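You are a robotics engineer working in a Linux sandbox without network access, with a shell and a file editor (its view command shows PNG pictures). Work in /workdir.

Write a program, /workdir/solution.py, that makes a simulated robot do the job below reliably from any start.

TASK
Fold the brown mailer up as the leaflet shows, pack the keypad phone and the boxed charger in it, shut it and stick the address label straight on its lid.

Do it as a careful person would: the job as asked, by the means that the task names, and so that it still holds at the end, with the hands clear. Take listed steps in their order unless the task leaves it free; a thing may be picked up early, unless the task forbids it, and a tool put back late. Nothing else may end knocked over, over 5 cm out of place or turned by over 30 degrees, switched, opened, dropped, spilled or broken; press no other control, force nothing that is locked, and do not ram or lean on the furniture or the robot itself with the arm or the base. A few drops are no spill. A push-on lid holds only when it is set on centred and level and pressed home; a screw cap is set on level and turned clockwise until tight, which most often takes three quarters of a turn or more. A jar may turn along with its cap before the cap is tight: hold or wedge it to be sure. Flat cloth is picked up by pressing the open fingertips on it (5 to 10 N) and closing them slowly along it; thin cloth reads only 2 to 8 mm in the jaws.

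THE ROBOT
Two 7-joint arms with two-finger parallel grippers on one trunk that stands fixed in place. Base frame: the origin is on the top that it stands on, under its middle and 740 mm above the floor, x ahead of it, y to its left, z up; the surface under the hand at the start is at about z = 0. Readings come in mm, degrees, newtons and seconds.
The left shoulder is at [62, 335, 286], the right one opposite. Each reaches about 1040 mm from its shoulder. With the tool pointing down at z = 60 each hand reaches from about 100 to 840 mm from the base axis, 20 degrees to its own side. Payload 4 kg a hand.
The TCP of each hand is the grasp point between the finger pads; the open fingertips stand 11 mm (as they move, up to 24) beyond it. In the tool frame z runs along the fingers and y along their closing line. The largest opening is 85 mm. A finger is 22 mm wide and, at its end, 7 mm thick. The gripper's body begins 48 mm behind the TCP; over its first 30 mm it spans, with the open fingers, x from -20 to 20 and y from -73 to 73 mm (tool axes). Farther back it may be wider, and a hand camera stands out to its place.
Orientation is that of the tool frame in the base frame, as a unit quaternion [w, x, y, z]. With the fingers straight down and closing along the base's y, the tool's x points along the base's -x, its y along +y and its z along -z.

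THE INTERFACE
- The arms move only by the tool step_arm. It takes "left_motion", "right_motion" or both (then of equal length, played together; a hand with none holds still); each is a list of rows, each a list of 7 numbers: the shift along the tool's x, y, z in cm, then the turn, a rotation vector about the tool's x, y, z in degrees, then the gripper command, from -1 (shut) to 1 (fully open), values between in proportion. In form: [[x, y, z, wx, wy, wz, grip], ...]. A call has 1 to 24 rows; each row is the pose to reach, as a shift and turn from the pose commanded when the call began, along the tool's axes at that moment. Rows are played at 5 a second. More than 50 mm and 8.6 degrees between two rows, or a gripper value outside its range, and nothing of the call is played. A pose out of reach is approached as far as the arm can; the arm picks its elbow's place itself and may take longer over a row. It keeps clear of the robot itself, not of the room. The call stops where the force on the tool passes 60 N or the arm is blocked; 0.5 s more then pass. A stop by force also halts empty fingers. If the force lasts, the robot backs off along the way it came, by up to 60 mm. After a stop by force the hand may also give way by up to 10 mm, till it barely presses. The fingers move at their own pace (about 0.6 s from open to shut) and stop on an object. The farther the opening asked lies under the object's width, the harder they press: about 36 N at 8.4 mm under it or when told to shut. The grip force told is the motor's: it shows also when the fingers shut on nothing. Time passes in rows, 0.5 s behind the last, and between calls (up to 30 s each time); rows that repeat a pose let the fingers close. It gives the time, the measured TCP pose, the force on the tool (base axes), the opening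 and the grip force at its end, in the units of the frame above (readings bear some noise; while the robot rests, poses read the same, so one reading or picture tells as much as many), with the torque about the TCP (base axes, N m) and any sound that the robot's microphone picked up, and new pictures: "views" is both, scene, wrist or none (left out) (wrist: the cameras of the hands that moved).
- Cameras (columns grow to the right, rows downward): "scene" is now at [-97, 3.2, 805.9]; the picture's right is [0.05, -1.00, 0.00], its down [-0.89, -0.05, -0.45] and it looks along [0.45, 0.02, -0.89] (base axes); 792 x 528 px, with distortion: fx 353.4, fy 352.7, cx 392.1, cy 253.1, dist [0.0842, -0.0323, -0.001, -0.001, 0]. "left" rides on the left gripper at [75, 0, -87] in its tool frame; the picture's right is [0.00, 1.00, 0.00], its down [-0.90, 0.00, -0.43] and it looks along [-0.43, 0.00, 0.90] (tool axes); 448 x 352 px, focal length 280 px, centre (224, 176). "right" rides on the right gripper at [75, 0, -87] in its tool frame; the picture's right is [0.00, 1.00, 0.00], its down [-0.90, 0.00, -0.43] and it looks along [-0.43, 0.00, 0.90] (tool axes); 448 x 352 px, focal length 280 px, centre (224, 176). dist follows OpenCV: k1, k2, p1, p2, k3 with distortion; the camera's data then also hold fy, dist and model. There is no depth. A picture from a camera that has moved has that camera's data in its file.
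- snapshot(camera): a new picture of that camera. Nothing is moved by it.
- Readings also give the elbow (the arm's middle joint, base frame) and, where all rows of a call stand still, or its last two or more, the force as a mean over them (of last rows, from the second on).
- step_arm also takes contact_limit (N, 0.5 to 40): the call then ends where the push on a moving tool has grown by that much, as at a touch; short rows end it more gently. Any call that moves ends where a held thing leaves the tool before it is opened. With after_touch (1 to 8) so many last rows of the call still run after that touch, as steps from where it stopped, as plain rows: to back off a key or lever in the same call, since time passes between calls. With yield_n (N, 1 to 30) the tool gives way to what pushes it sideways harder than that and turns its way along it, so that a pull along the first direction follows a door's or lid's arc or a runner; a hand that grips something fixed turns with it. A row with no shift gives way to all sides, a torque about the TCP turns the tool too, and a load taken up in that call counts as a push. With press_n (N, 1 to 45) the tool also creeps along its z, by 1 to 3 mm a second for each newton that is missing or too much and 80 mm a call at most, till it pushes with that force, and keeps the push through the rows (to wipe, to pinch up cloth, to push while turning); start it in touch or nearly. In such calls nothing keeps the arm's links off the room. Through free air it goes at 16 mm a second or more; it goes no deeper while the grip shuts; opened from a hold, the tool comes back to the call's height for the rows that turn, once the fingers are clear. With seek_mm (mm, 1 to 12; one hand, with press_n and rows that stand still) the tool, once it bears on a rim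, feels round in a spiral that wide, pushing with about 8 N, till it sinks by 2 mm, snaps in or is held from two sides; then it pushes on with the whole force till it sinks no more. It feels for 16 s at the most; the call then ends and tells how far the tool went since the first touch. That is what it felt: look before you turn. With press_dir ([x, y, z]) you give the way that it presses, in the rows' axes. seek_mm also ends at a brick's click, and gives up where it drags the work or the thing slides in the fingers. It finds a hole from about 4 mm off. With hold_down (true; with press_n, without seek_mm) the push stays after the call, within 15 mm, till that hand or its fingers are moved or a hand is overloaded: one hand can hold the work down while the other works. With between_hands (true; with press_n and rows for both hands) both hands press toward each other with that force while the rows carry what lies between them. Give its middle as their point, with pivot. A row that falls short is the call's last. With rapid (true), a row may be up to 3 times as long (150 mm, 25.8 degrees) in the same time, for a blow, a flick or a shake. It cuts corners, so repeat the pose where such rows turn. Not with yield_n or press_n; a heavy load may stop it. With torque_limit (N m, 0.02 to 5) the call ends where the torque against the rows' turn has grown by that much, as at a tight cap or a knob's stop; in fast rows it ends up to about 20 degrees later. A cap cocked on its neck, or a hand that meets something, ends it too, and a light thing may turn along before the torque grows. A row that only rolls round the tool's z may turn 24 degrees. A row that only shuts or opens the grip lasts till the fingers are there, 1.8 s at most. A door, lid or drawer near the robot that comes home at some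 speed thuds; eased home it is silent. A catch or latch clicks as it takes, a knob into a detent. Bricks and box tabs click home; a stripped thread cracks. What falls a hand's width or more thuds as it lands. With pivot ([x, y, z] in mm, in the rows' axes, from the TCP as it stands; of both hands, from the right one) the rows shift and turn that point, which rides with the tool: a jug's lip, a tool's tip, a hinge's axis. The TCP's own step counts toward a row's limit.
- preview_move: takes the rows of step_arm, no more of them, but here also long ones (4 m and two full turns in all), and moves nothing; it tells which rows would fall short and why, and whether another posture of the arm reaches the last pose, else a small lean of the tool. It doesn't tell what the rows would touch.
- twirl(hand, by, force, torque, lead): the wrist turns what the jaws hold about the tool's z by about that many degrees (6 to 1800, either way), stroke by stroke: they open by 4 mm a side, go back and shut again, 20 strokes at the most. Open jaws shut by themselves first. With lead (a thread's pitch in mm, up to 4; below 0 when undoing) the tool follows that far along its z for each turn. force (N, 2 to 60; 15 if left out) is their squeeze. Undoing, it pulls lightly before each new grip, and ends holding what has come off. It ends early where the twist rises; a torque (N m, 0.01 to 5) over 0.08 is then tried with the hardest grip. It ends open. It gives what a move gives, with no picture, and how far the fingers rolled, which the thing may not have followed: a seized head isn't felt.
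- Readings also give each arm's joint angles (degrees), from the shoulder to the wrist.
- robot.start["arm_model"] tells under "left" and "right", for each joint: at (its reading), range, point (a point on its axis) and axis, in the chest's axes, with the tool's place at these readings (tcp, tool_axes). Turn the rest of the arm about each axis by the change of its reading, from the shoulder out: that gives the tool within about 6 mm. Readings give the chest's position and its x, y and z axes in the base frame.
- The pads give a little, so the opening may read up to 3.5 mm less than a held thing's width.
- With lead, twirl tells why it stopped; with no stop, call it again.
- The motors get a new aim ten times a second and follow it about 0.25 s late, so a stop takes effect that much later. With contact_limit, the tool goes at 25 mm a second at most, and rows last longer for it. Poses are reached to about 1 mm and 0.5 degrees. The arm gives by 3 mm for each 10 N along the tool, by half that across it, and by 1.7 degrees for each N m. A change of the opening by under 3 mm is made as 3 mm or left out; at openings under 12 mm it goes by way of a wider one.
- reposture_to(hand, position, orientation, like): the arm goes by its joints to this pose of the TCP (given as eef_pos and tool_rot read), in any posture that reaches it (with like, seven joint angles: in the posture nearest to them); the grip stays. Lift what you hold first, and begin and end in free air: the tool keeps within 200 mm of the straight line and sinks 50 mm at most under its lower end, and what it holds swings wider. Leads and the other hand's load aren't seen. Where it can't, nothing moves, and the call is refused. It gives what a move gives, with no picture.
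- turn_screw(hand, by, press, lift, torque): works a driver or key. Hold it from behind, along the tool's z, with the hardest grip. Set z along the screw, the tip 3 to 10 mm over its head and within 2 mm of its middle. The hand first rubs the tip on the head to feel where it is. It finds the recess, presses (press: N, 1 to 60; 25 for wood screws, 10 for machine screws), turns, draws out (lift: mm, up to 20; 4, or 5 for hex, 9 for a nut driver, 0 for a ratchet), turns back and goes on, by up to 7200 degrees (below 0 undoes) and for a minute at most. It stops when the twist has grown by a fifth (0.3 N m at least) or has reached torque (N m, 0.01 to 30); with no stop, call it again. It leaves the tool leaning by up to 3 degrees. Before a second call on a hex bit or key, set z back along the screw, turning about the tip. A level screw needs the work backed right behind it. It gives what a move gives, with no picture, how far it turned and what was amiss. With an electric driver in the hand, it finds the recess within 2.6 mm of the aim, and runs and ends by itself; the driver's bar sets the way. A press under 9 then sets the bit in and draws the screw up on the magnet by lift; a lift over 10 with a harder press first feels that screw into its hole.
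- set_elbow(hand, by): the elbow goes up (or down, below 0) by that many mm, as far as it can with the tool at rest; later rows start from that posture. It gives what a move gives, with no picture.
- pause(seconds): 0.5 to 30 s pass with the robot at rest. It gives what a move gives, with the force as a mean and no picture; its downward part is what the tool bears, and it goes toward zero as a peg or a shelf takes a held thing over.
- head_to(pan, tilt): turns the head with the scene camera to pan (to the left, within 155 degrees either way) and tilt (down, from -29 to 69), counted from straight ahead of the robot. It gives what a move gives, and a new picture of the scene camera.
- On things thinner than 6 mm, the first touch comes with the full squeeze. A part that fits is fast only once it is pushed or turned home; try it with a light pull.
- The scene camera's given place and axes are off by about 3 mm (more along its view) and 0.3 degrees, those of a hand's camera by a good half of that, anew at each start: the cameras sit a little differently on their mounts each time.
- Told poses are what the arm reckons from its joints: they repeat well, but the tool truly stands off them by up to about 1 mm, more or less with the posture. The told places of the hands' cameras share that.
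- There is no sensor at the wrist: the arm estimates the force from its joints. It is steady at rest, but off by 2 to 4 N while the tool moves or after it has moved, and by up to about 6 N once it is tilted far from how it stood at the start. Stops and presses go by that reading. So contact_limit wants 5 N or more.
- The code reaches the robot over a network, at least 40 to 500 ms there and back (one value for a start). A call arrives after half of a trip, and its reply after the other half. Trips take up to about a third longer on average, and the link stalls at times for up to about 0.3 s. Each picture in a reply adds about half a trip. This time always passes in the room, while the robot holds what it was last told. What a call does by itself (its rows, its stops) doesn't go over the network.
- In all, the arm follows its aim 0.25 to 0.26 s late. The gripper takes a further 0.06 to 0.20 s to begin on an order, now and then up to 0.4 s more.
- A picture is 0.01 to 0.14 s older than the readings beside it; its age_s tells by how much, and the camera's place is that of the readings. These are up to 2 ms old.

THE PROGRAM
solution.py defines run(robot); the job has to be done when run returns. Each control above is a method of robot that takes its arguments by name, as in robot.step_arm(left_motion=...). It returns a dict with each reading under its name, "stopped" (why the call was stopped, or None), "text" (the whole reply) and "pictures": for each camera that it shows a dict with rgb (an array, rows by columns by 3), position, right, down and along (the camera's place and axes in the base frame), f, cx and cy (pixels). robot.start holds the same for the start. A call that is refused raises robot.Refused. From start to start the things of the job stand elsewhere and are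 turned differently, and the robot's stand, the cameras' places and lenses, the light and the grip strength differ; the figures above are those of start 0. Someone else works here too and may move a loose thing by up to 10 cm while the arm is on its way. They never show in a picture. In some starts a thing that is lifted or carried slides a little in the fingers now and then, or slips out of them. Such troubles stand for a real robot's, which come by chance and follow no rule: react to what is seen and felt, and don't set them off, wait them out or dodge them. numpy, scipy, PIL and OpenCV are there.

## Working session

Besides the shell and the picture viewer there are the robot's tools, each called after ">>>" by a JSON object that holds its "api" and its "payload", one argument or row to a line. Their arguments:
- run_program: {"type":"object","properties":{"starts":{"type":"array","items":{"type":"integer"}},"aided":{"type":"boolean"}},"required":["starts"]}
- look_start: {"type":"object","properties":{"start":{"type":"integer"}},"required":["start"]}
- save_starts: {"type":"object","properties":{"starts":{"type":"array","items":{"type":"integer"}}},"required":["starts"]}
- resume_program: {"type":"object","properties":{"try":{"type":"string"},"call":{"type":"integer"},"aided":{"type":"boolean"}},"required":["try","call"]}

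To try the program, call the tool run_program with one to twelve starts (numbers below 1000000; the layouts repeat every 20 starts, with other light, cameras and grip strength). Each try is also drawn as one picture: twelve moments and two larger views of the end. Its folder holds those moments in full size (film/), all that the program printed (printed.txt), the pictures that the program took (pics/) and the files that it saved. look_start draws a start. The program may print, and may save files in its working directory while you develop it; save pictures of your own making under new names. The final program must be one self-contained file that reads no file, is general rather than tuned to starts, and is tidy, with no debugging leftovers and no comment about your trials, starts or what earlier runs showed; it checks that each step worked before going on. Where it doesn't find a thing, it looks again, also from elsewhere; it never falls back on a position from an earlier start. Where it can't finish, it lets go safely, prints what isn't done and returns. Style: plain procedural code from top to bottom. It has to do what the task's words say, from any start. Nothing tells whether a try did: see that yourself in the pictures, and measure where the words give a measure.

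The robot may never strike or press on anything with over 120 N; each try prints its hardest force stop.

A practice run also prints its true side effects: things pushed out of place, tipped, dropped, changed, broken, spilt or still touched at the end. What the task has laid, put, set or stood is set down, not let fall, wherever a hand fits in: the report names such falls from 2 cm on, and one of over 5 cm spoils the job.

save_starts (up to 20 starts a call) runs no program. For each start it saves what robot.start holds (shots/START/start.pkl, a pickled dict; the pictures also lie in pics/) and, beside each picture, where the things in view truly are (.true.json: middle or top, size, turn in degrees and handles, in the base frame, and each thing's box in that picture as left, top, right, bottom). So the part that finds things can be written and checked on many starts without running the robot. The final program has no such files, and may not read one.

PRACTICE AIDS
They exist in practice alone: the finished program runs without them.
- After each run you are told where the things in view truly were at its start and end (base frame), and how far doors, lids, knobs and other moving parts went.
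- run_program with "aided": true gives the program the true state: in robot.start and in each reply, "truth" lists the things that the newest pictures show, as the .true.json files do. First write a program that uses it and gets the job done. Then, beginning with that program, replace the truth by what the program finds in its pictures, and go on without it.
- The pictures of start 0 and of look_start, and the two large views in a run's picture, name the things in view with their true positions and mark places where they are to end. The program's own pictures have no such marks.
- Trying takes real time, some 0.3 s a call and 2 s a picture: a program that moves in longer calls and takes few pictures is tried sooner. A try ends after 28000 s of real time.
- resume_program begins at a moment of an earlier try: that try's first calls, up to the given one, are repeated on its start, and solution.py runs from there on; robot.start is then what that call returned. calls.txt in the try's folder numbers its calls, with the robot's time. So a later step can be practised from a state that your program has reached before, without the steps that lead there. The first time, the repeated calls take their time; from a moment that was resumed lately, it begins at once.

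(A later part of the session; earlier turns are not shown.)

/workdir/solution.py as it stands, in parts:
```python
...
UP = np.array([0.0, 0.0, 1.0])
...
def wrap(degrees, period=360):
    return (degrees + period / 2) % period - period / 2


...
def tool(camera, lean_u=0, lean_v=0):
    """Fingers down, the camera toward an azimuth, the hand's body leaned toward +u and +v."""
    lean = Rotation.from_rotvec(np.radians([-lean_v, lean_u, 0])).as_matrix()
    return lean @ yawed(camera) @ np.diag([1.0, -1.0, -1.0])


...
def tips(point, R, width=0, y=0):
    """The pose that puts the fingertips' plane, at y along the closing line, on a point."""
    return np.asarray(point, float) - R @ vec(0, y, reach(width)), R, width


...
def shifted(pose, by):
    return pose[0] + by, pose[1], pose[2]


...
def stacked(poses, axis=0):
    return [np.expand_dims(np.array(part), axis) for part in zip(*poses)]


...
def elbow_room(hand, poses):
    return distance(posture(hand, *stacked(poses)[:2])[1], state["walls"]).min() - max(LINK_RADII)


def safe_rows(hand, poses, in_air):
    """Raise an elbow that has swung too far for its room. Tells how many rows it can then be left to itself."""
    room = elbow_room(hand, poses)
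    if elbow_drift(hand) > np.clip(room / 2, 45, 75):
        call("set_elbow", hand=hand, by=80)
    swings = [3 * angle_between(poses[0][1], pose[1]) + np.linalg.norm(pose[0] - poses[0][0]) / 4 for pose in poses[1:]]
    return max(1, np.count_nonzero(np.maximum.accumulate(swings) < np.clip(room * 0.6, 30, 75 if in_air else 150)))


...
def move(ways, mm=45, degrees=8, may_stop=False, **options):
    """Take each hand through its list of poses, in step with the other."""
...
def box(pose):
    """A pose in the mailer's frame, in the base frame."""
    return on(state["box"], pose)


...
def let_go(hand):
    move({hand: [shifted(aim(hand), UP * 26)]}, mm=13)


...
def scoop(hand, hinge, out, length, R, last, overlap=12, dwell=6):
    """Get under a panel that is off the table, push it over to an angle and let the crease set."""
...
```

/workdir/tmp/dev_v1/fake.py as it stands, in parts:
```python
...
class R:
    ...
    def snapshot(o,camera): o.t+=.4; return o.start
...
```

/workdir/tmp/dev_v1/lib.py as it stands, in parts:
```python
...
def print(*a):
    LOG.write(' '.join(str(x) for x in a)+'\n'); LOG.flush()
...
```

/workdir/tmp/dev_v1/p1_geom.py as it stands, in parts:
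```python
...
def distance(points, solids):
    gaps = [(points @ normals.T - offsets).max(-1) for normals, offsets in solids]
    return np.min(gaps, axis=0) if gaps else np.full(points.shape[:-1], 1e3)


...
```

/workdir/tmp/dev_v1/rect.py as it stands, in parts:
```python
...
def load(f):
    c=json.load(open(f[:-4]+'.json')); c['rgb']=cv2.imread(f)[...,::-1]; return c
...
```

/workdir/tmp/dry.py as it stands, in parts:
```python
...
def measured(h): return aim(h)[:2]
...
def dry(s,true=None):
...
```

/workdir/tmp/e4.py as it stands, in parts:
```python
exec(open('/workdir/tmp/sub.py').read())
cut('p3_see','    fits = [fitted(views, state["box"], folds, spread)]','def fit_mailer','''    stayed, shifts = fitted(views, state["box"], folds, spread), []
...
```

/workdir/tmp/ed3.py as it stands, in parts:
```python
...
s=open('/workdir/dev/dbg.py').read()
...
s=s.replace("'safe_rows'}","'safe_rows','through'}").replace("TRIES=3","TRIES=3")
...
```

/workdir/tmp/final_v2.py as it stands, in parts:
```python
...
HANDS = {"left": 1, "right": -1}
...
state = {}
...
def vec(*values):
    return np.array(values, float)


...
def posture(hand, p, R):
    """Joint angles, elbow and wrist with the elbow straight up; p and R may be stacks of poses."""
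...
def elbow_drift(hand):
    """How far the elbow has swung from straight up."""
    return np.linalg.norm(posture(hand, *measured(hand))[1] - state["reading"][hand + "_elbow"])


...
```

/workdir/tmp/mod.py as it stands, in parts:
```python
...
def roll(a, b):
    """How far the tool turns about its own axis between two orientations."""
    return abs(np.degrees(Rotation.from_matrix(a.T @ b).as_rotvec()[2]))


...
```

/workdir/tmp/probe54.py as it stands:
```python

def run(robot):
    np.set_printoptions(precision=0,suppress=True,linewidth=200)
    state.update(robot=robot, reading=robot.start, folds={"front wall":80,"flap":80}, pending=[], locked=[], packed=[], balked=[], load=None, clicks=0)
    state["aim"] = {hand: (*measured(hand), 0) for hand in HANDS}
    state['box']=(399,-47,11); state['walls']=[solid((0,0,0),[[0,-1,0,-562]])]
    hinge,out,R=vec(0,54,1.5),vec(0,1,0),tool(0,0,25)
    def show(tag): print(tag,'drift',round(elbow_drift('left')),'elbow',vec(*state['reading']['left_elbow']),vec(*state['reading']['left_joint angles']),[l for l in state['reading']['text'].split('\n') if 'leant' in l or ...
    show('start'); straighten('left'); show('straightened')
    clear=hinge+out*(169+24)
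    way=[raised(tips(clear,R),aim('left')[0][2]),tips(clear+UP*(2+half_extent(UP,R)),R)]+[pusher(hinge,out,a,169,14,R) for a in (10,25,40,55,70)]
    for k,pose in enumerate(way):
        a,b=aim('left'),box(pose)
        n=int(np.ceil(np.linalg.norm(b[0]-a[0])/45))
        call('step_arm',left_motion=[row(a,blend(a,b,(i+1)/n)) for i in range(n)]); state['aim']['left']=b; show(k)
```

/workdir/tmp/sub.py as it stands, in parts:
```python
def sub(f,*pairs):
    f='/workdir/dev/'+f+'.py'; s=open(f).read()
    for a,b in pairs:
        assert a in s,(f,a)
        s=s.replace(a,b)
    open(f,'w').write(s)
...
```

```bash
cd /workdir && cat > tmp/bend.py <<'E'
exec(open('tmp/final_v2.py').read())
import glob,gzip,pickle
rows=[]
for d in sorted(glob.glob('runs/06[2-6]_*')):
    last=None
    for f in sorted(glob.glob(d+'/look*.pkl')):
        try: s=pickle.load(gzip.open(f))
        except Exception as e: continue
        r=s['reading']
        if last==r['time']: continue
        last=r['time']; state['reading']=r
        for h in HANDS:
            q=posture(h,*measured(h))[0]
            rows.append((q[3],q[5],elbow_drift(h),h,s['who'],d[-8:]))
a=np.array([r[:3] for r in rows]); print(len(a))
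for lo,hi in ((0,110),(110,125),(125,130),(130,134),(134,137),(137,139),(139,141),(141,150)):
    m=(a[:,0]>=lo)&(a[:,0]<hi)
    if m.any(): print(lo,hi,m.sum(),np.percentile(a[m,2],[50,90,99,100]).round())
for r in sorted(rows,key=lambda r:-r[2])[:25]: print([round(x) for x in r[:3]],r[3:])
E
time python3 tmp/bend.py; cat tmp/dry.py | head -70; cat tmp/dryall.sh
```

```text
6366
0 110 2619 [ 12.  37. 118. 408.]
110 125 2564 [  8.  43.  56. 139.]
125 130 492 [ 13.  38. 104. 112.]
130 134 334 [ 18.  39. 133. 139.]
134 137 147 [ 17.  36. 131. 140.]
137 139 61 [ 31. 139. 174. 174.]
139 141 104 [110. 131. 158. 158.]
141 150 45 [ 69. 130. 137. 138.]
[107, 26, 408] ('left', 'fold_ear', 'start243')
[97, 78, 294] ('left', 'survey', 'start212')
[98, 79, 250] ('left', 'survey', 'start300')
[101, 78, 242] ('left', 'survey', 'start224')
[99, 79, 236] ('left', 'survey', 'start204')
[100, 73, 234] ('left', 'survey', 'start255')
[100, 73, 234] ('left', 'survey', 'start255')
[95, 78, 207] ('left', 'survey', 'start233')
[89, 76, 198] ('right', 'survey', 'start223')
[97, 68, 181] ('left', 'survey', 'start202')
[139, 21, 174] ('left', 'fold_back_wall', 'start242')
[139, 21, 173] ('left', 'fold_back_wall', 'start242')
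[138, 22, 163] ('left', 'fold_back_wall', 'start203')
[100, 72, 163] ('left', 'survey', 'start309')
[140, 16, 158] ('right', 'lock_side', 'start313')
[140, 17, 158] ('right', 'T', 'start313')
[140, 16, 158] ('right', 'T', 'start313')
[140, 16, 157] ('right', 'bend_lid_back', 'start313')
[141, 16, 157] ('right', 'raise_side', 'start313')
[140, 16, 157] ('right', 'T', 'start313')
[140, 16, 157] ('right', 'fold_wing', 'start313')
[85, 75, 155] ('right', 'survey', 'start314')
[94, 67, 153] ('left', 'survey', 'start201')
[101, 70, 152] ('left', 'survey', 'start250')
[92, 73, 151] ('left', 'survey', 'start288')
exec(open('/workdir/tmp/off.py').read())
import sys,inspect,builtins
LABS=[(132,-198,-117),(433,-237,-90),(438,-312,-63),(252,-378,-67),(351,-319,-78),(240,-131,-54),(191,-515,-89),(158,-158,-157),(288,-317,-65),(436,-305,-102),(202,-310,-57),(432,-353,-67),(435,-404,-99),(395,-414,-92),(422,-349,-77),(249,-249,-86),(179,-230,-118),(352,-510,-68),(240,-404,-70),(203,-204,-124)]
LOW={'call','move','fly','swing','cross','fly_if_apart','travel','pause','<lambda>','<genexpr>','who','account','approach','make_way','pinch'}
def who():
    f=sys._getframe(); tr=''
    while f.f_code.co_name in LOW:
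        if f.f_code.co_name=='travel': tr='>'
        f=f.f_back
    return tr+f.f_code.co_name
W={}; OUT=[]
class Rd(dict):
    def __getitem__(o,k):
        h,what=k.split('_',1)
        if what=='elbow': return posture(h,*aim(h)[:2])[1]
        if what=='joint angles': return posture(h,*aim(h)[:2])[0]
        if what=='force': return [0,0,35]
        if what=='width': return max(aim(h)[2],3)+(7 if state['load'] in SIZES else 0)
def account(poses):
    ps={h:stacked(poses[h]) if h in poses else aim(h) for h in HANDS}
    w=who(); sol=furniture(feeder='peel_label' not in w)
    for h in poses:
        c,r,m=body(h,ps[h]); parts={'j':m.min(),**{'WLPDpbbF'[i] if len(state['walls'])==4 else 'w':(distance(c,[s])-r).min() for i,s in enumerate(sol)},'h':clearance(ps,[],only='x').min()}
        k=min(parts,key=parts.get); key=(w,h[0]+k)
        W[key]=min(W.get(key,99),parts[k])
def call(control,**k):
    if control=='step_arm':
        poses={}
        for h in HANDS:
            if h+'_motion' in k:
                p,R,_=aim(h); poses[h]=[(p+R@vec(*r[:3])*10,R@Rotation.from_rotvec(np.radians(r[3:6])).as_matrix(),0) for r in k[h+'_motion']]; n=len(poses[h])
        account(poses); state['t']+=n*.2+.9
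    elif control=='reposture_to':
        h=k['hand']; w,x,y,z=k['orientation']; b=(vec(*k['position']),Rotation.from_quat([x,y,z,w]).as_matrix(),0)
        account({h:list(zip(*pose_of(h,np.linspace(posture(h,*aim(h)[:2])[0],posture(h,*b[:2])[0],14)),[0]*14))}); state['t']+=4
    elif control=='pause': state['t']+=k['seconds']
    return {'stopped':None,'text':''}
def measured(h): return aim(h)[:2]
def look(*c): state['t']+=.5*len(c); return []
def check(c,m):
    if not c and 'clear way' in m: OUT.append('NOWAY:'+who())
def fit_mailer(v,s=0,proof=0): state['folds'].update(*state['pending'][-1:]); state['pending']=[]
def seek_mailer(*v): return []
def check_shut(v): pass
def find_mat(v): return [TRUE['mat']]
def find(name,views,centre,extent,solids=()):
    name=name.replace('packed ','')
    if name=='stuck label': return state['box']
    if name in SIZES and extent==(48,48): return (*placed(state['box'],[0,28 if name=='phone' else -20,0])[:2],state['box'][2])
    return TRUE[name]
def peel(*a,_p=peel): _p(*a); return True
def park(name,k,_p=park):
    _p(name,k); TRUE[name]=state[name]; OUT.append(f'P{name[0]}{state["source"][0][0]}{vec(*state[name]).round()}g{distance(placed(state[name],grid((0,0),(SIZES[name][0]//2,SIZES[name][1]//2),4)),loose_solids(but=name)+furniture()).min():.0f}')
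def plan_slide(g,points,handle,_p=plan_slide):
    t=time.time(); r=_p(g,points,handle); sp=np.array([state['box'],*r[2]]); sp[:,2]=np.unwrap(sp[:,2],period=360)
    pts=mailer((0,0,0),state['folds']).reshape(-1,3); pts=np.r_[pts,(pts[1:]+pts[:-1])[np.arange(len(pts)-1)%24!=23]/2]
    allp=np.array([placed(a+(b-a)*t,pts) for a,b in zip(sp,sp[1:]) for t in (.25,.5,.75,1)])
    sol=furniture(); lf=TRUE.get('leaflet'); sol[2]=solid(lf,[[1,0,0,210],[-1,0,0,210],[0,-.94,.34,96*.94],[0,0,1,265]]) if lf else sol[2]
    d=[distance(allp,[x]).min() for x in sol]
    OUT.append(f"S{vec(*g).round().astype(int)}{r[0][0]}{len(sp)}:{'WLPDpbbF'[np.argmin(d)]}{min(d):.0f}"); return r
def dry(s,true=None):
    global TRUE
    st=pickle.load(open(f'/workdir/shots/{s}/start.pkl','rb')); T=truth(s); W.clear(); OUT.clear(); t0=time.time()
    T={**pickle.load(open('/workdir/tmp/things.pkl','rb')).get(s,{}),**T}
    TRUE={'mat':MATS[s],'label':LABS[s]}
    for n,k in (('phone','keypad phone'),('charger','boxed charger')):
        if k not in T: OUT.append('?'+n)
        TRUE[n]=tsp(T,k) if k in T else (450,480+60*(n=='phone'),0)
    if 'leaflet' in T: TRUE['leaflet']=tsp(T,'leaflet')
    TRUE.update(true or {})
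cd /workdir; A=(); B=(); i=0; for s in ${@:-0 1 2 3 4 5 6 7 8 9 10 11 12 13 14 15 16 17 18 19}; do if ((i++%2)); then A+=($s); else B+=($s); fi; done
export OMP_NUM_THREADS=1 OPENBLAS_NUM_THREADS=1
(python tmp/dry.py ${A[@]} > tmp/o0 2>&1 & python tmp/dry.py ${B[@]} > tmp/o1 2>&1; wait); cat tmp/o0 tmp/o1 | sed -E 's/\[ +/[/g; s/\.( |\])/\1/g; s/  +/ /g' | sort -n
real	1m24.850s
user	0m42.731s
sys	0m5.453s
```

```bash
cd /workdir && sed -n 70,110p tmp/dry.py; cat tmp/off.py | head -12; cat tmp/sub.py; nproc; cat dev/p[0-8]_*.py | cmp - tmp/final_v2.py && echo dev-is-v2; rm -rf tmp/dev_v2; cp -r dev tmp/dev_v2
```

```text
    TRUE.update(true or {})
    state.clear(); state.update(reading=Rd(),folds={},pending=[],locked=[],packed=[],unreached=[],load=None,clicks=0,t=0,box=tsp(T,'brown mailer'))
    state['aim']={h:(vec(*st[h+'_eef_pos']),Rotation.from_quat(np.roll(st[h+'_tool_rot'],-1)).as_matrix(),85) for h in HANDS}
    for name,step in STEPS: step()
    print(s,f"t{state['t']:.0f} cpu{time.time()-t0:.0f}",' '.join(OUT),'lay',*state['lay'],'|',' '.join(f'{w}:{k}{v:.0f}' for (w,k),v in W.items() if v<8),flush=True)
if __name__=='__main__':
    for s in sys.argv[1:]: dry(int(s))
import json,glob,pickle,re,time
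exec(''.join(open(f).read() for f in sorted(glob.glob('/workdir/dev/p[0-8]_*.py'))))
np.set_printoptions(precision=1,suppress=True,linewidth=200)
STARTS=list(range(20))+[21,41,61,81,101]
def truth(s):
    return {e['name']:e for f in glob.glob(f'/workdir/shots/{s}/pics/*.true.json') for e in json.load(open(f))['things']}
def tsp(T,n): return (*T[n]['centre'][:2],T[n]['yaw'])
def start(s,cal=True):
    st=pickle.load(open(f'/workdir/shots/{s}/start.pkl','rb')); P=st['pictures']
    state.clear(); state.update(reading=st,grey={c:white_balance(p) for c,p in P.items()},mount={c:np.zeros(3) for c in P})
    if cal:
        for h in HANDS: aim_camera(h,P[h])
def sub(f,*pairs):
    f='/workdir/dev/'+f+'.py'; s=open(f).read()
    for a,b in pairs:
        assert a in s,(f,a)
        s=s.replace(a,b)
    open(f,'w').write(s)
def cut(f,a,b,new=''):
    f='/workdir/dev/'+f+'.py'; s=open(f).read(); i=s.index(a); j=s.index(b,i) if b else len(s)
    open(f,'w').write(s[:i]+new+s[j:])
2
dev-is-v2
```

```bash
cd /workdir && python3 - <<'E'
s=open('tmp/dry.py').read()
s=s.replace("unreached=[]","balked=[]")
s=s.replace("        k=min(parts,key=parts.get)","""        q,el,_=posture(h,*ps[h][:2]); tight=q[...,3]>137.5
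        if np.any(tight): TB[(w,h[0])]=min(TB.get((w,h[0]),(999,0)),(round((distance(el,state['walls'][:2])-76)[tight].min()),round(q[...,3].max())))
        k=min(parts,key=parts.get)""")
s=s.replace("W={}; OUT=[]","W={}; OUT=[]; TB={}").replace("W.clear();","W.clear(); TB.clear();")
s=s.replace("if v<8),flush","if v<8),'| TIGHT',' '.join(f'{w}:{h}{v[0]}@{v[1]}' for (w,h),v in TB.items() if v[0]<190),flush")
open('tmp/dry.py','w').write(s)
E
time bash tmp/dryall.sh > tmp/dry_base.out; sed -E 's/ t[0-9]+ cpu[0-9]+.*\| TIGHT/ TIGHT/' tmp/dry_base.out | cut -c1-330
```

```text
 File "/workdir/tmp/dry.py", line 75, in dry
 File "/workdir/tmp/dry.py", line 75, in dry
 File "/workdir/tmp/dry.py", line 78, in <module>
 File "/workdir/tmp/dry.py", line 78, in <module>
 File "<string>", line 1277, in lock_side
 File "<string>", line 1277, in lock_side
 File "<string>", line 1342, in fold_side
 File "<string>", line 1342, in fold_side
 File "<string>", line 1822, in <lambda>
 File "<string>", line 1822, in <lambda>
 for name,step in STEPS: step()
 for name,step in STEPS: step()
 for s in sys.argv[1:]: dry(int(s))
 for s in sys.argv[1:]: dry(int(s))
 ~~~^^^^^^^^
 ~~~^^^^^^^^
 ~~~~^^
 ~~~~^^
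Traceback (most recent call last):
Traceback (most recent call last):
Trouble: the side wall's tabs did not click home
Trouble: the side wall's tabs did not click home
real	0m46.975s
user	1m25.766s
sys	0m2.857s
```

```bash
cd /workdir && sed -i "s/load=None,clicks=0,t=0/load=None,clicks=99,t=0/" tmp/dry.py && cat dev/p6_label.py && time python tmp/dry.py 14 2>&1 | tail -5 | cut -c1-900
```

```text
# ------------------------------------------------------------------ the label

LABEL_PLACE = 8


def corner_grip(style, lean, height, rise=0, back=0, deeper=0, opening=0):
    """A pose, in the label's frame, for the pinch on a corner of its free edge.

    The corner is bent up so that the hand leans by lean; the rest of the label rises by rise from its far edge.
    The under finger stands back from the corner by back, and deeper along it."""
    corner, camera, skew = style
    R = turn([1, 0, 0], lean) @ turn([0, 1, 0], skew * corner) @ tool(camera)
    (c, s), (cr, sr), slant = cos_sin(lean), cos_sin(rise), cos_sin(skew)[1]
    bend = vec(corner * (40 - 10 * slant), 46 - 61.3 * cr, height + 61.3 * sr)
    return tips(bend + vec(0, -s, c) * (8 + 11 * slant - deeper) + vec(0, c, s) * (opening / 2 - back), R, opening)


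def scoop_corner(style, lean):
    """The way down in front of the label's free edge and up under its corner."""
    deeper = max(0, 20 - 30.7 * cos_sin(lean)[1])
    steps = (40, -35, 56), (40, deeper, 56), (26, deeper, 44), (16, deeper / 4, 28), (6, 0, 13), (0, 0, 0)
    return [on(state["label"], corner_grip(style, lean, FEEDER_TOP, 0, *step)) for step in steps]


def unstick(style, laying, height):
    """The way in which the upper finger comes to hold the laid label down, and the under finger leaves its glue."""
    steps = (laying, 0, 0, 24), (15, 0, 0, 24), (4, 0, 0, 24), (-15, 0, 0, 24), (-15, -6, 0, 24), (-15, -6, 46, 70)
    return [corner_grip(style, lean, height + z, 0, back, 0, opening) for lean, z, back, opening in steps]


def label_picks():
    """The hands, styles and leans in which the label is best taken from its feeder, each with its score."""
    def score(lean):
        way = scoop_corner(style, lean)
        room = clearance({hand: stacked(way + [raised(way[0], 200)])}, furniture(feeder=False)).min()
        return min(room, 40) - abs(lean - 35) / 5

    picks = []
    for hand, *style in product(HANDS, (-1, 1), (0, 180), (0, 15, 30, 45, 60)):
        lean = max((25, 35, 45, 55), key=score)
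        picks.append((score(lean) - style[2] / 10, hand, style, lean))
    return sorted(picks, reverse=True)[:8]


def label_lays(origins, yaw, picks):
    """Every way of taking and laying the label, with its score for a mailer at each of many origins."""
    lays = []
    for (score, hand, style, lean), flip, laying in product(picks, (0, 180), (20, 30)):
        poses = [corner_grip(style, laying, LID_TOP + 45, 90 - laying), *unstick(style, laying, LID_TOP)[::2]]
        room = room_at(origins, yaw, vec([0, 0, 0]), [{hand: on((LABEL_PLACE, 0, flip), pose)} for pose in poses], furniture())
        lays.append((np.minimum(score, room) + (score + np.minimum(room, 40) + laying / 2 - 60) / 10, hand, style, lean, flip, laying))
    return lays


def look_at_label(hand):
    spot = find("label", look(hand), state["label"], (30, 30)) or find("label", look(*HANDS, "scene"), state["label"], (30, 30))
    if spot is None or abs(wrap(spot[2] - state["label"][2])) > 20:
        seek("label", state["label"])
        raise Trouble("the label was not where it had been")
    state["label"] = spot


def peel_label(hand, style, lean):
    """Pinch a corner of the label and roll it about its far side till the feeder lets go of it."""
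    above = perch(hand, state["label"][:2], toward=FEEDER_TOP)
    make_way(hand, [above, *scoop_corner(style, lean)])
    travel({hand: above})
    look_at_label(hand)
    way = scoop_corner(style, lean)
    travel({hand: way[0]})
    move({hand: way[1:-1]}, mm=6)
    move({hand: way[-1:]})
    check(width(hand) > 0.1, "the fingers did not close on the label")
    state.update(load="label", source=(hand, way[-1]))
    far_edge, axis = placed(state["label"], [-55 * style[0], 0, FEEDER_TOP]), yawed(state["label"][2]) @ vec(0, -style[0], 0)
    for degrees in (1.5, 3, 4.5, 6, 9):
        move({hand: [swung(way[-1], far_edge, axis, degrees)]}, mm=3)
    move({hand: [shifted(way[-1], UP * 45)]}, mm=10, contact_limit=20)
    move({hand: [raised(way[-1], 200)]}, mm=25)
    check(width(hand) > 0.1, "the label slipped")


def lowered(spot, height, share=0):
    """The pose that holds the label with its far edge on a top, and the rest of it risen by a share of the most."""
    _, style, _, _, laying = state["lay"]
    return on(spot, corner_grip(style, laying, height, share * (90 - laying)))


def let_down(spot, height):
    """Let the hanging label down on a top, from its far edge to the pinched corner, and take the fingers off it."""
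    (hand, style, _, _, laying), state["load"] = state["lay"], None
    move({hand: [lowered(spot, height + 10, 1)]})
    move({hand: [lowered(spot, height, share) for share in np.linspace(1, 0, 8)] + [lowered(spot, height - 2.5)]}, mm=6)
    way = [on(spot, pose) for pose in unstick(style, laying, height)]
    move({hand: way[:-1]}, mm=4)
    move({hand: way[-1:]}, mm=3)
    move({hand: [shifted(way[-1], UP * 50)]}, mm=10)


def lay_label():
    """Take the label from its feeder and lay it on the lid."""
    def target():
        return (*placed(state["box"], [LABEL_PLACE, 0, 0])[:2], state["box"][2] + state["lay"][3])

    if state["load"] != "label":
        lays = label_lays(vec([*state["box"][:2], 0]), state["box"][2], label_picks())
        state["lay"] = max(lays, key=lambda lay: lay[0])[1:]
        peel_label(*state["lay"][:3])
    hand = state["lay"][0]
    make_way(hand, [lowered(target(), LID_TOP)])
    travel({hand: lowered(target(), LID_TOP + 30, 1)})
    locate(*HANDS)
    check(width(hand) > 0.1, "the label slipped")
    let_down(target(), LID_TOP)


def press_label():
    """Press the label down at nine points, and see that it lies straight and wholly on the lid."""
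    def seen():
        spot = find("stuck label", confirm(hand)[:1], state["box"], (40, 40))
        check(spot, "the label does not show on the lid")
        return (*within(state["box"], [*spot[:2], 0])[:2], wrap(spot[2] - state["box"][2], 180))

    hand, R = max(product(HANDS, map(tool, (FRONT, 0, 180))), key=lambda option: min(
        30, clearance({option[0]: stacked([box(tips([u, v, 70], option[1])) for u in (-40, 50) for v in (-35, 35)])},
                      furniture()).min()) + 5 * (option[0] == state["lay"][0]) + 5 * box(tips(UP, option[1]))[1][0, 0])
    make_way(hand, [box(tips([LABEL_PLACE, 0, 70], R))])
    travel({hand: box(tips([LABEL_PLACE, 0, 150], R))})
    state["pending"] = []
    for point in placed(seen(), grid((0, 0), (37, 37), 37) * [1, 0.83, 0]):
        heights = 100, LID_TOP + 6, LID_TOP + point[1] / 24 - 6, LID_TOP + point[1] / 24 - 6, 100
        move({hand: [box(tips(point + UP * z, R)) for z in heights]}, mm=15)
    move({hand: [box(tips([LABEL_PLACE, 0, 150], R))]})
    doubt_lid()
    u, v, yaw = seen()
    state["labelled"] = abs(yaw) < 5 and abs(u) < 30 and abs(v) < 8
14 t846 cpu71 S[365 -15   0]r8:p7 S[380 105 100]l23:b22 Ppl[410. 440. 330.]g46 Pcl[470. 320.  90.]g25 S[305 -90  70]l14:P93 S[395   0  90]l7:P89 Pcl[430. 400.  90.]g62 lay right [1, 0, 15] 25 0 20 | >rest:rj-26 >pick:lp1 pick:lp-8 | TIGHT >fold_back_wall:l45@140 hold:l35@141 let_go:l41@141 >fold_side:l75@138 fold_wing:l108@140
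real	1m11.559s
user	1m8.942s
sys	0m2.313s
```

```bash
cd /workdir && cat > tmp/bend2.py <<'E'
exec(open('tmp/final_v2.py').read())
import glob,gzip,pickle,sys
rows=[]
for d in sorted(glob.glob('runs/06[2-6]_*')+glob.glob('runs/059_*'))[int(sys.argv[1])::2]:
    last=None
    for f in sorted(glob.glob(d+'/look*.pkl')):
        try: s=pickle.load(gzip.open(f))
        except Exception as e: continue
        r=s['reading']
        if last==r['time'] or 'walls' not in s: continue
        last=r['time']; state['reading']=r
        for h in HANDS:
            q,e,w=posture(h,*measured(h))
            rows.append(dict(q=q,real=vec(*r[h+'_joint angles']),e=e,er=vec(*r[h+'_elbow']),h=h,who=s['who'],run=d[-3:],room=distance(e,s['walls'][:2])-76,rroom=distance(vec(*r[h+'_elbow']),s['walls'][:2])-76,p=measured(h)[0],w=w))
pickle.dump(rows,open(f'tmp/bend{sys.argv[1]}.pkl','wb'))
E
(python3 tmp/bend2.py 0 & python3 tmp/bend2.py 1; wait); python3 - <<'E'
import pickle,numpy as np
np.set_printoptions(precision=0,suppress=True,linewidth=200)
R=pickle.load(open('/workdir/tmp/bend0.pkl','rb'))+pickle.load(open('/workdir/tmp/bend1.pkl','rb'))
seen=set()
for r in sorted(R,key=lambda r:(r['h'],-r['q'][3])):
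    if r['q'][3]>135.5 and (r['run'],r['h'],round(r['q'][3])) not in seen and r['h']=='left':
        seen.add((r['run'],r['h'],round(r['q'][3])))
        print(r['h'][0],r['run'],r['who'],'nom',r['q'],'real',r['real'],'room',round(r['room']),round(r['rroom']))
print('smallest real rooms')
for r in sorted(R,key=lambda r:r['rroom'])[:12]: print(r['h'][0],r['run'],r['who'],'nom',r['q'],'real',r['real'],'room',round(r['room']),round(r['rroom']))
E
```

```text
l 240 fold_side nom [-53.  10.   0. 142. -32.  20.  74.] real [-58.  10.  -5. 142. -30.  19.  72.] room 415 417
l 291 fold_back_wall nom [-20.  34.   0. 142. -72.  26.  80.] real [-23.  34.  -4. 142. -70.  24.  78.] room 53 36
l 243 fold_wing nom [  37.   39.    0.  141. -144.   55.    9.] real [  32.   39.   -6.  141. -146.   53.   12.] room 341 321
l 254 fold_back_wall nom [-20.  34.   0. 141. -71.  26.  79.] real [-22.  34.  -2. 141. -70.  25.  78.] room 52 40
l 309 fold_side nom [  9.  30.   0. 141. -95.  17. -26.] real [-18.  36. -36. 140. -57.  -3. -64.] room 166 53
l 234 fold_back_wall nom [-21.  34.   0. 141. -68.  27.  78.] real [-21.  34.  -0. 141. -68.  26.  78.] room 48 41
l 314 fold_back_wall nom [-20.  34.   0. 141. -70.  26.  78.] real [-22.  34.  -2. 141. -68.  25.  77.] room 53 40
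l 209 fold_ear nom [  9.  31.   0. 141. -95.  18. -25.] real [  5.  31.  -5. 140. -95.  15. -25.] room 165 145
l 254 fold_back_wall nom [-21.  34.   0. 140. -68.  27.  78.] real [-22.  34.  -1. 140. -68.  26.  78.] room 50 43
l 249 fold_back_wall nom [-20.  34.   0. 140. -69.  27.  78.] real [-22.  34.  -2. 140. -68.  26.  77.] room 53 42
l 309 fold_ear nom [  9.  31.   0. 140. -96.  18. -25.] real [-17.  37. -35. 140. -55.  -3. -65.] room 168 56
l 209 fold_ear nom [  9.  31.   0. 140. -95.  18. -25.] real [  5.  31.  -5. 140. -95.  15. -25.] room 166 145
l 234 fold_back_wall nom [-20.  34.   0. 140. -67.  27.  77.] real [-20.  34.   0. 140. -67.  27.  77.] room 51 46
l 291 fold_back_wall nom [-21.  34.   0. 140. -67.  27.  77.] real [-22.  34.  -1. 140. -66.  26.  76.] room 51 43
l 314 fold_back_wall nom [-21.  34.   0. 140. -68.  27.  77.] real [-21.  34.  -1. 140. -67.  26.  77.] room 52 44
l 247 lock_side nom [-57.  12.   0. 140. -32.  23.  83.] real [-73.  13. -19. 139. -22.  21.  72.] room 503 509
l 247 fold_ear nom [-56.  12.   0. 139. -32.  23.  84.] real [-57.  12.  -0. 140. -32.  23.  84.] room 502 504
l 242 fold_back_wall nom [  16.   34.    0.  139. -125.   21.   77.] real [  9.  35.  -9. 139.  46. -17. -93.] room 297 263
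l 200 fold_side nom [-63.  12.   0. 139. -32.  23.  82.] real [-65.  12.  -2. 139. -31.  23.  82.] room 408 411
l 209 pick nom [ -2.  16.   0. 139.  41.  31.  55.] real [  1.  16.   3. 139.  40.  30.  56.] room 128 128
l 240 fold_back_wall nom [-26.  34.   0. 139. -61.  28.  76.] real [-33.  35.  -9. 139. -56.  23.  69.] room 264 252
l 202 fold_back_wall nom [-12.  34.   0. 139. -83.  25.  73.] real [-19.  35.  -9. 138. -81.  20.  71.] room 185 152
l 203 fold_wing nom [  29.   39.    0.  139. -130.   54.    7.] real [  38.   39.   11.  139. -127.   59.    1.] room 312 340
l 212 pick nom [ -1.  16.   0. 138.  40.  32.  55.] real [ -1.  16.   1. 138.  40.  32.  56.] room 130 126
l 202 raise_end nom [  31.   37.    0.  138. -125.   29.   23.] real [  30.   37.   -0.  138. -125.   29.   23.] room 365 358
l 319 raise_end nom [-21.  37.   0. 138. -57.  34. -47.] real [-25.  37.  -5. 138. -54.  32. -51.] room 243 222
l 259 raise_end nom [-21.  38.   0. 138. -58.  34. -46.] real [-25.  38.  -5. 138. -56.  31. -49.] room 217 195
l 237 pick nom [ 58.  15.   0. 138. -47.  25. -75.] real [ 54.  15.  -4. 138. -45.  24. -76.] room 125 119
l 200 fold_ear nom [-63.  13.   0. 138. -31.  23.  82.] real [-67.  13.  -4. 138. -29.  23.  79.] room 405 410
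l 203 fold_back_wall nom [  12.   34.    0.  138. -105.   22.   71.] real [-19.  44. -44. 137. -53. -10.  22.] room 233 80
l 240 fold_back_wall nom [-26.  34.   0. 138. -59.  28.  74.] real [-33.  35.  -8. 138. -54.  24.  69.] room 263 253
l 300 fold_back_wall nom [-29.  34.   0. 138. -57.  28.  75.] real [-36.  35.  -8. 138. -52.  25.  69.] room 254 246
l 247 fold_back_wall nom [-37.  34.   0. 138. -59.  28.  74.] real [-44.  35.  -9. 138. -52.  24.  67.] room 352 348
l 301 raise_side nom [ 24.  13.   0. 138.  16.  15. -31.] real [ 49.  14.  30. 138. -14.  15.   1.] room 324 359
l 216 fold_back_wall nom [ -0.  35.   0. 138. -94.  24.  72.] real [-26.  41. -34. 137.  54.  -2. -75.] room 232 110
l 223 fold_back_wall nom [  29.   35.    0.  138. -138.   19.   78.] real [ 22.  35.  -8. 137.  30. -16. -89.] room 298 269
l 243 fold_back_wall nom [  28.   34.    0.  138. -134.   18.   76.] real [ -1.  42. -39. 137. -40. -17. -14.] room 294 172
l 223 fold_back_wall nom [  28.   34.    0.  137. -135.   18.   76.] real [  1.  41. -36. 137. -36. -16. -20.] room 295 183
l 250 fold_wing nom [  27.   39.    0.  137. -121.   53.    4.] real [  35.   38.   11.  138. -119.   59.    0.] room 352 380
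l 301 fold_ear nom [ 24.  13.   0. 137.  15.  15. -30.] real [ 26.  13.   2. 137.  13.  15. -28.] room 324 322
l 259 fold_back_wall nom [ -0.  34.   0. 137. -92.  24.  70.] real [-29.  42. -39. 136. -63.  -1.  43.] room 307 169
l 204 fold_back_wall nom [  6.  34.   0. 137. -99.  23.  71.] real [-24.  43. -41. 136. -52.  -5.  26.] room 260 115
l 243 fold_back_wall nom [  28.   34.    0.  137. -135.   18.   76.] real [ 15.  36. -17. 137.  15. -13. -72.] room 296 242
l 216 fold_back_wall nom [ -0.  35.   0. 137. -91.  24.  70.] real [-28.  42. -38. 136. -47.  -1.  27.] room 232 97
l 255 fold_wing nom [  27.   39.    0.  137. -122.   53.    4.] real [  35.   39.   11.  137. -120.   59.   -0.] room 353 382
l 242 lock_side nom [ 26.  13.   0. 137.  17.  16. -33.] real [ 33.  13.   8. 137.   9.  16. -25.] room 276 281
l 300 fold_back_wall nom [-30.  35.   0. 136. -54.  29.  72.] real [-34.  35.  -6. 136. -50.  27.  68.] room 253 246
l 212 fold_back_wall nom [  24.   35.    0.  136. -129.   18.   74.] real [ 11.  36. -17. 136.  23. -12. -76.] room 230 176
l 242 fold_ear nom [ 26.  14.   0. 136.  16.  16. -32.] real [ 27.  14.   1. 136.  16.  16. -31.] room 276 272
l 309 fold_wing nom [-11.  39.   0. 136. -63.  57.   3.] real [ -8.  39.   4. 136. -64.  60.   5.] room 84 92
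l 288 fold_ear nom [ 26.  14.   0. 136.  15.  16. -31.] real [ 28.  14.   2. 136.  13.  16. -28.] room 279 276
l 292 raise_side nom [ 26.  14.   0. 136.  16.  16. -32.] real [ 27.  14.   1. 136.  15.  16. -30.] room 180 176
l 314 fold_ear nom [ 26.  14.   0. 136.  14.  16. -29.] real [ 43.  14.  21. 136.  -7.  16.  -7.] room 179 202
l 284 fold_side nom [ 26.  14.   0. 136.  14.  16. -29.] real [ 28.  14.   3. 136.  11.  16. -25.] room 282 281
l 319 fold_wing nom [  16.   39.    0.  136. -109.   53.    2.] real [  23.   39.   10.  136. -108.   59.   -0.] room 358 367
smallest real rooms
l 297 fold_back_wall nom [ -4.  38.   0. 123. -46.  35.  56.] real [ -5.  38.  -0. 123. -45.  35.  56.] room 17 10
l 237 fold_back_wall nom [ -3.  38.   0. 123. -46.  34.  55.] real [ -4.  38.  -1. 123. -46.  34.  55.] room 19 11
l 254 fold_wing nom [-25.  39.   0. 135. -59.  58.   3.] real [-27.  39.  -2. 135. -58.  57.   2.] room 22 11
l 226 shut nom [ -8.  26.   0. 130. -54.  45.  55.] real [ -6.  26.   2. 130. -54.  46.  56.] room 11 11
l 212 fold_wing nom [-25.  39.   0. 134. -58.  59.   2.] real [-26.  39.  -2. 134. -57.  58.   1.] room 22 12
l 237 fold_back_wall nom [ -4.  38.   0. 123. -45.  35.  55.] real [ -4.  38.   0. 123. -45.  35.  55.] room 18 12
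l 226 peel_label nom [ -7.  26.   0. 130. -54.  45.  55.] real [ -6.  26.   2. 130. -54.  46.  55.] room 12 12
l 231 fold_wing nom [-24.  39.   0. 134. -57.  59.   1.] real [-26.  39.  -2. 134. -56.  58.  -0.] room 24 13
l 297 fold_back_wall nom [ -4.  38.   0. 123. -47.  34.  56.] real [ -4.  38.   0. 124. -47.  34.  56.] room 19 14
l 292 fold_wing nom [-24.  39.   0. 133. -57.  60.   0.] real [-26.  39.  -2. 132. -56.  59.  -1.] room 26 15
l 306 seen nom [ -2.  -1.  -0. 118.  -0.  63.   2.] real [ 35.  -3.  36. 119.   2.  63.   0.] room 33 17
l 306 seen nom [ -2.  -1.  -0. 118.  -0.  63.   2.] real [ 35.  -3.  36. 119.   2.  63.   0.] room 33 17
```

```bash
cd /workdir && python3 - <<'E'
exec(open('/workdir/tmp/sub.py').read())
sub('p2_move',('''    """Raise an elbow that has swung too far for its room. Tells how many rows it can then be left to itself."""
    room = elbow_room(hand, poses)
''','''    """Raise an elbow that has swung too far for its room. Tells how many rows it can then be left to itself.

    The elbow swings aside as the tool turns and shifts, and most where the forearm would have to roll."""
    room, rolls = elbow_room(hand, poses), posture(hand, *stacked(poses)[:2])[0][:, 4]
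'''),
('''    return max(1, np.count_nonzero(np.maximum.accumulate(swings) < np.clip(room * 0.6, 30, 75 if in_air else 150)))
''','''    safe = np.less(swings, np.clip(room * 0.6, 30, 75 if in_air else 150))
    safe &= 3.5 * abs(wrap(rolls[1:] - rolls[0])) < max(45, room - elbow_drift(hand) - 25)
    return max(1, np.count_nonzero(np.logical_and.accumulate(safe)))
'''))
s=open('tmp/probe54.py').read()
i=s.index("    show('start')")
s=s[:i]+'''    global call
    plain=call
    def call(control,**k):
        r=plain(control,**k); show(control+str(len(k.get('left_motion',''))))
        return r
    show('start')
    scoop("left", hinge, out, 169, R, 70, overlap=14, dwell=3)
    let_go("right")
    move({"left": [box(tips([0, 250, 170], tool(0, 0, 10)))]})
    robot.snapshot(camera="scene")
'''
s=s.replace("def run(robot):\n","def run(robot):\n    global call\n").replace("    global call\n    plain","    plain")
s=s.replace("    state['box']","    state['aim']['right']=shifted(state['aim']['right'],-UP*10)\n    state['box']")
open('tmp/probe54.py','w').write(s)
E
cat dev/p[0-8]_*.py tmp/probe54.py > solution.py; python3 -c "import ast;ast.parse(open('solution.py').read())"
```

```text
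(no output)
```

>>> {"api": "resume_program", "payload": {
  "try": "076_start1054",
  "call": 93,
  "aided": true
}}

```text
start 1054: the program crashed; ended at 188 s after 0 calls; force stops 0; side effects: post box is still touched; picture: runs/079_start1054/film.png
truly, at the start (base frame, mm): brown mailer middle [274.0, -85.0, 2.0], turned -14.0 degrees; keypad phone middle [138.0, 168.0, 8.0], turned -103.0 degrees; brown mailer inside top [275.0, -81.0, 3.0], turned -14.0 degrees; boxed charger middle [465.0, 278.0, 12.0], turned 69.0 degrees; address label middle [422.0, -348.0, 75.0], turned -77.0 degrees; brown mailer right lid wing middle [423.0, 52.0, 2.0], turned to 0.0 degrees (shut 90.0, open 0.0); brown mailer tuck flap middle [336.0, 157.0, 2.0], turned to -0.0 degrees (shut 90.0, open 0.0); brown mailer lid middle [316.0, 79.0, 2.0], turned to -0.0 degrees (shut 90.0, open 0.0); brown mailer right back ear middle [410.0, -33.0, 2.0], turned to 0.0 degrees (shut 90.0, open 0.0); brown mailer back wall middle [296.0, -2.0, 2.0], turned to -0.0 degrees (shut 90.0, open 0.0); brown mailer right wall top middle [434.0, -126.0, 2.0], turned to 0.0 degrees (shut 90.0, open 0.0); brown mailer right front ear middle [369.0, -196.0, 2.0], turned to -0.0 degrees (shut 90.0, open 0.0); label feeder middle [458.0, -340.0, 38.0], turned -77.0 degrees; brown mailer right inner wall middle [467.0, -135.0, 2.0], turned to 0.0 degrees (shut 90.0, open 0.0); brown mailer right outer wall middle [400.0, -118.0, 2.0], turned to -0.0 degrees (shut 90.0, open 0.0); leaflet middle [641.0, 315.0, 133.0], turned -90.0 degrees
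truly, at the end (base frame, mm): brown mailer middle [399.0, -47.0, 2.0], turned 11.0 degrees; keypad phone middle [138.0, 168.0, 8.0], turned -103.0 degrees; brown mailer inside top [398.0, -43.0, 3.0], turned 11.0 degrees; boxed charger middle [465.0, 278.0, 12.0], turned 69.0 degrees; address label middle [422.0, -348.0, 75.0], turned -77.0 degrees; brown mailer front wall middle [410.0, -104.0, 32.0], turned to 81.4 degrees (shut 90.0, open 0.0); brown mailer tuck flap middle [358.0, 168.0, 61.0], turned to 78.4 degrees (shut 90.0, open 0.0); brown mailer back wall middle [383.0, 37.0, 7.0], turned to 10.5 degrees (shut 90.0, open 0.0); brown mailer left front ear middle [293.0, -127.0, 31.0], turned to -0.6 degrees (shut 90.0, open 0.0); brown mailer left outer wall middle [271.0, -71.0, 2.0], turned to 0.1 degrees (shut 90.0, open 0.0); brown mailer right outer wall middle [526.0, -23.0, 2.0], turned to 0.0 degrees (shut 90.0, open 0.0); brown mailer left back ear middle [266.0, 13.0, 7.0], turned to 0.1 degrees (shut 90.0, open 0.0); brown mailer lid middle [367.0, 118.0, 23.0], turned to 0.4 degrees (shut 90.0, open 0.0); brown mailer right back ear middle [500.0, 57.0, 7.0], turned to 0.4 degrees (shut 90.0, open 0.0); brown mailer left wall top middle [237.0, -77.0, 2.0], turned to 0.1 degrees (shut 90.0, open 0.0); brown mailer right wall top middle [561.0, -16.0, 2.0], turned to 0.0 degrees (shut 90.0, open 0.0)
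truly, parts that move: brown mailer right lid wing turns from 90 (shut) to 0 (open) degrees: 0 at the start, 0 to 0 on the way, 0 at the end; brown mailer tuck flap turns from 90 (shut) to 0 (open) degrees: -0 at the start, -0 to 78.4 on the way, 78.4 at the end; brown mailer lid turns from 90 (shut) to 0 (open) degrees: -0 at the start, -0 to 0.4 on the way, 0.4 at the end; brown mailer right back ear turns from 90 (shut) to 0 (open) degrees: 0 at the start, 0 to 0.4 on the way, 0.4 at the end; brown mailer back wall turns from 90 (shut) to 0 (open) degrees: -0 at the start, -0 to 10.5 on the way, 10.5 at the end; brown mailer right wall top turns from 90 (shut) to 0 (open) degrees: 0 at the start, 0 to 0 on the way, 0 at the end; brown mailer right front ear turns from 90 (shut) to 0 (open) degrees: -0 at the start, -0 to -0 on the way, -0 at the end; brown mailer right inner wall turns from 90 (shut) to 0 (open) degrees: 0 at the start, 0 to 0 on the way, 0 at the end
start drift 4 elbow [170. 342. 692.] [ -3.  15.   1. 136. -46.  36.  33.] []
Traceback (most recent call last):
  File "solution.py", line 1857, in run
    scoop("left", hinge, out, 169, R, 70, overlap=14, dwell=3)
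    ~~~~~^^^^^^^^^^^^^^^^^^^^^^^^^^^^^^^^^^^^^^^^^^^^^^^^^^^^^
  File "solution.py", line 1030, in scoop
    move({hand: [box(pose) for pose in way]})
    ~~~~^^^^^^^^^^^^^^^^^^^^^^^^^^^^^^^^^^^^^
  File "solution.py", line 319, in move
    count = min(safe_rows(hand, [aim(hand), *path[:24]], "rapid" in options) for hand, path in paths.items())
  File "solution.py", line 319, in <genexpr>
    count = min(safe_rows(hand, [aim(hand), *path[:24]], "rapid" in options) for hand, path in paths.items())
                ~~~~~~~~~^^^^^^^^^^^^^^^^^^^^^^^^^^^^^^^^^^^^^^^^^^^^^^^^^^^
  File "solution.py", line 297, in safe_rows
    safe &= 3.5 * abs(wrap(rolls[1:] - rolls[0])) < max(45, room - elbow_drift(hand) - 25)
ValueError: operands could not be broadcast together with shapes (9,) (0,7) (9,)
```

```bash
cd /workdir && cp tmp/final_v2.py solution.py
```

```text
(no output)
```

```bash
cd /workdir && python3 - <<'E'
exec(open('/workdir/tmp/sub.py').read())
sub('p2_move',("posture(hand, *stacked(poses)[:2])[0][:, 4]","posture(hand, *stacked(poses)[:2])[0][0, :, 4]"))
E
cat dev/p[0-8]_*.py tmp/probe54.py > solution.py; python3 -c "import ast;ast.parse(open('solution.py').read())"
```

```text
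(no output)
```

>>> {"api": "resume_program", "payload": {
  "try": "076_start1054",
  "call": 93,
  "aided": true
}}

```text
start 1054: the program crashed; ended at 191 s after 2 calls; force stops 0; side effects: post box is still touched; picture: runs/080_start1054/film.png
truly, at the start (base frame, mm): brown mailer middle [274.0, -85.0, 2.0], turned -14.0 degrees; keypad phone middle [138.0, 168.0, 8.0], turned -103.0 degrees; brown mailer inside top [275.0, -81.0, 3.0], turned -14.0 degrees; boxed charger middle [465.0, 278.0, 12.0], turned 69.0 degrees; address label middle [422.0, -348.0, 75.0], turned -77.0 degrees; brown mailer right lid wing middle [423.0, 52.0, 2.0], turned to 0.0 degrees (shut 90.0, open 0.0); brown mailer tuck flap middle [336.0, 157.0, 2.0], turned to -0.0 degrees (shut 90.0, open 0.0); brown mailer lid middle [316.0, 79.0, 2.0], turned to -0.0 degrees (shut 90.0, open 0.0); brown mailer right back ear middle [410.0, -33.0, 2.0], turned to 0.0 degrees (shut 90.0, open 0.0); brown mailer back wall middle [296.0, -2.0, 2.0], turned to -0.0 degrees (shut 90.0, open 0.0); brown mailer right wall top middle [434.0, -126.0, 2.0], turned to 0.0 degrees (shut 90.0, open 0.0); brown mailer right front ear middle [369.0, -196.0, 2.0], turned to -0.0 degrees (shut 90.0, open 0.0); label feeder middle [458.0, -340.0, 38.0], turned -77.0 degrees; brown mailer right inner wall middle [467.0, -135.0, 2.0], turned to 0.0 degrees (shut 90.0, open 0.0); brown mailer right outer wall middle [400.0, -118.0, 2.0], turned to -0.0 degrees (shut 90.0, open 0.0); leaflet middle [641.0, 315.0, 133.0], turned -90.0 degrees
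truly, at the end (base frame, mm): brown mailer middle [399.0, -47.0, 2.0], turned 11.0 degrees; keypad phone middle [138.0, 168.0, 8.0], turned -103.0 degrees; brown mailer inside top [398.0, -43.0, 3.0], turned 11.0 degrees; boxed charger middle [465.0, 278.0, 12.0], turned 69.0 degrees; address label middle [422.0, -348.0, 75.0], turned -77.0 degrees; brown mailer tuck flap middle [358.0, 168.0, 61.0], turned to 78.4 degrees (shut 90.0, open 0.0); brown mailer front wall middle [410.0, -104.0, 32.0], turned to 81.4 degrees (shut 90.0, open 0.0); brown mailer lid middle [368.0, 118.0, 23.0], turned to 0.4 degrees (shut 90.0, open 0.0); brown mailer back wall middle [383.0, 37.0, 7.0], turned to 10.5 degrees (shut 90.0, open 0.0); brown mailer left front ear middle [293.0, -127.0, 31.0], turned to -0.6 degrees (shut 90.0, open 0.0); brown mailer left outer wall middle [271.0, -71.0, 2.0], turned to 0.1 degrees (shut 90.0, open 0.0); brown mailer right outer wall middle [526.0, -23.0, 2.0], turned to 0.0 degrees (shut 90.0, open 0.0); brown mailer left lid wing middle [259.0, 97.0, 23.0], turned to 0.0 degrees (shut 90.0, open 0.0); brown mailer right lid wing middle [476.0, 138.0, 23.0], turned to 0.6 degrees (shut 90.0, open 0.0); brown mailer left back ear middle [266.0, 13.0, 7.0], turned to 0.1 degrees (shut 90.0, open 0.0); brown mailer right back ear middle [500.0, 57.0, 7.0], turned to 0.4 degrees (shut 90.0, open 0.0)
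truly, parts that move: brown mailer right lid wing turns from 90 (shut) to 0 (open) degrees: 0 at the start, 0 to 0.6 on the way, 0.6 at the end; brown mailer tuck flap turns from 90 (shut) to 0 (open) degrees: -0 at the start, -0 to 78.4 on the way, 78.4 at the end; brown mailer lid turns from 90 (shut) to 0 (open) degrees: -0 at the start, -0 to 0.4 on the way, 0.4 at the end; brown mailer right back ear turns from 90 (shut) to 0 (open) degrees: 0 at the start, 0 to 0.4 on the way, 0.4 at the end; brown mailer back wall turns from 90 (shut) to 0 (open) degrees: -0 at the start, -0 to 10.5 on the way, 10.5 at the end; brown mailer right wall top turns from 90 (shut) to 0 (open) degrees: 0 at the start, 0 to 0 on the way, 0 at the end; brown mailer right front ear turns from 90 (shut) to 0 (open) degrees: -0 at the start, -0 to -0 on the way, -0 at the end; brown mailer right inner wall turns from 90 (shut) to 0 (open) degrees: 0 at the start, 0 to 0 on the way, 0 at the end
start drift 4 elbow [170. 342. 692.] [ -3.  15.   1. 136. -46.  36.  33.] []
step_arm3 drift 73 elbow [266. 405. 645.] [-18.  32. -23. 139. -65.  14.  52.] []
step_arm1 drift 164 elbow [308. 487. 587.] [-31.  45. -43. 140. -69.  -6.  58.] ['the left upper arm leant on something, up to 70 N', 'stopped in row 1 (left hand): the arm was blocked (upper arm on something outside); the commanded pose is now the measured one']
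Traceback (most recent call last):
  File "solution.py", line 1857, in run
    scoop("left", hinge, out, 169, R, 70, overlap=14, dwell=3)
    ~~~~~^^^^^^^^^^^^^^^^^^^^^^^^^^^^^^^^^^^^^^^^^^^^^^^^^^^^^
  File "solution.py", line 1030, in scoop
    move({hand: [box(pose) for pose in way]})
    ~~~~^^^^^^^^^^^^^^^^^^^^^^^^^^^^^^^^^^^^^
  File "solution.py", line 329, in move
    return check(may_stop, reply["stopped"])
  File "solution.py", line 29, in check
    raise Trouble(complaint)
<run_path>.Trouble: stopped in row 1 (left hand): the arm was blocked (upper arm on something outside); the commanded pose is now the measured one
```

```bash
cd /workdir && cp tmp/final_v2.py solution.py
```

```text
(no output)
```

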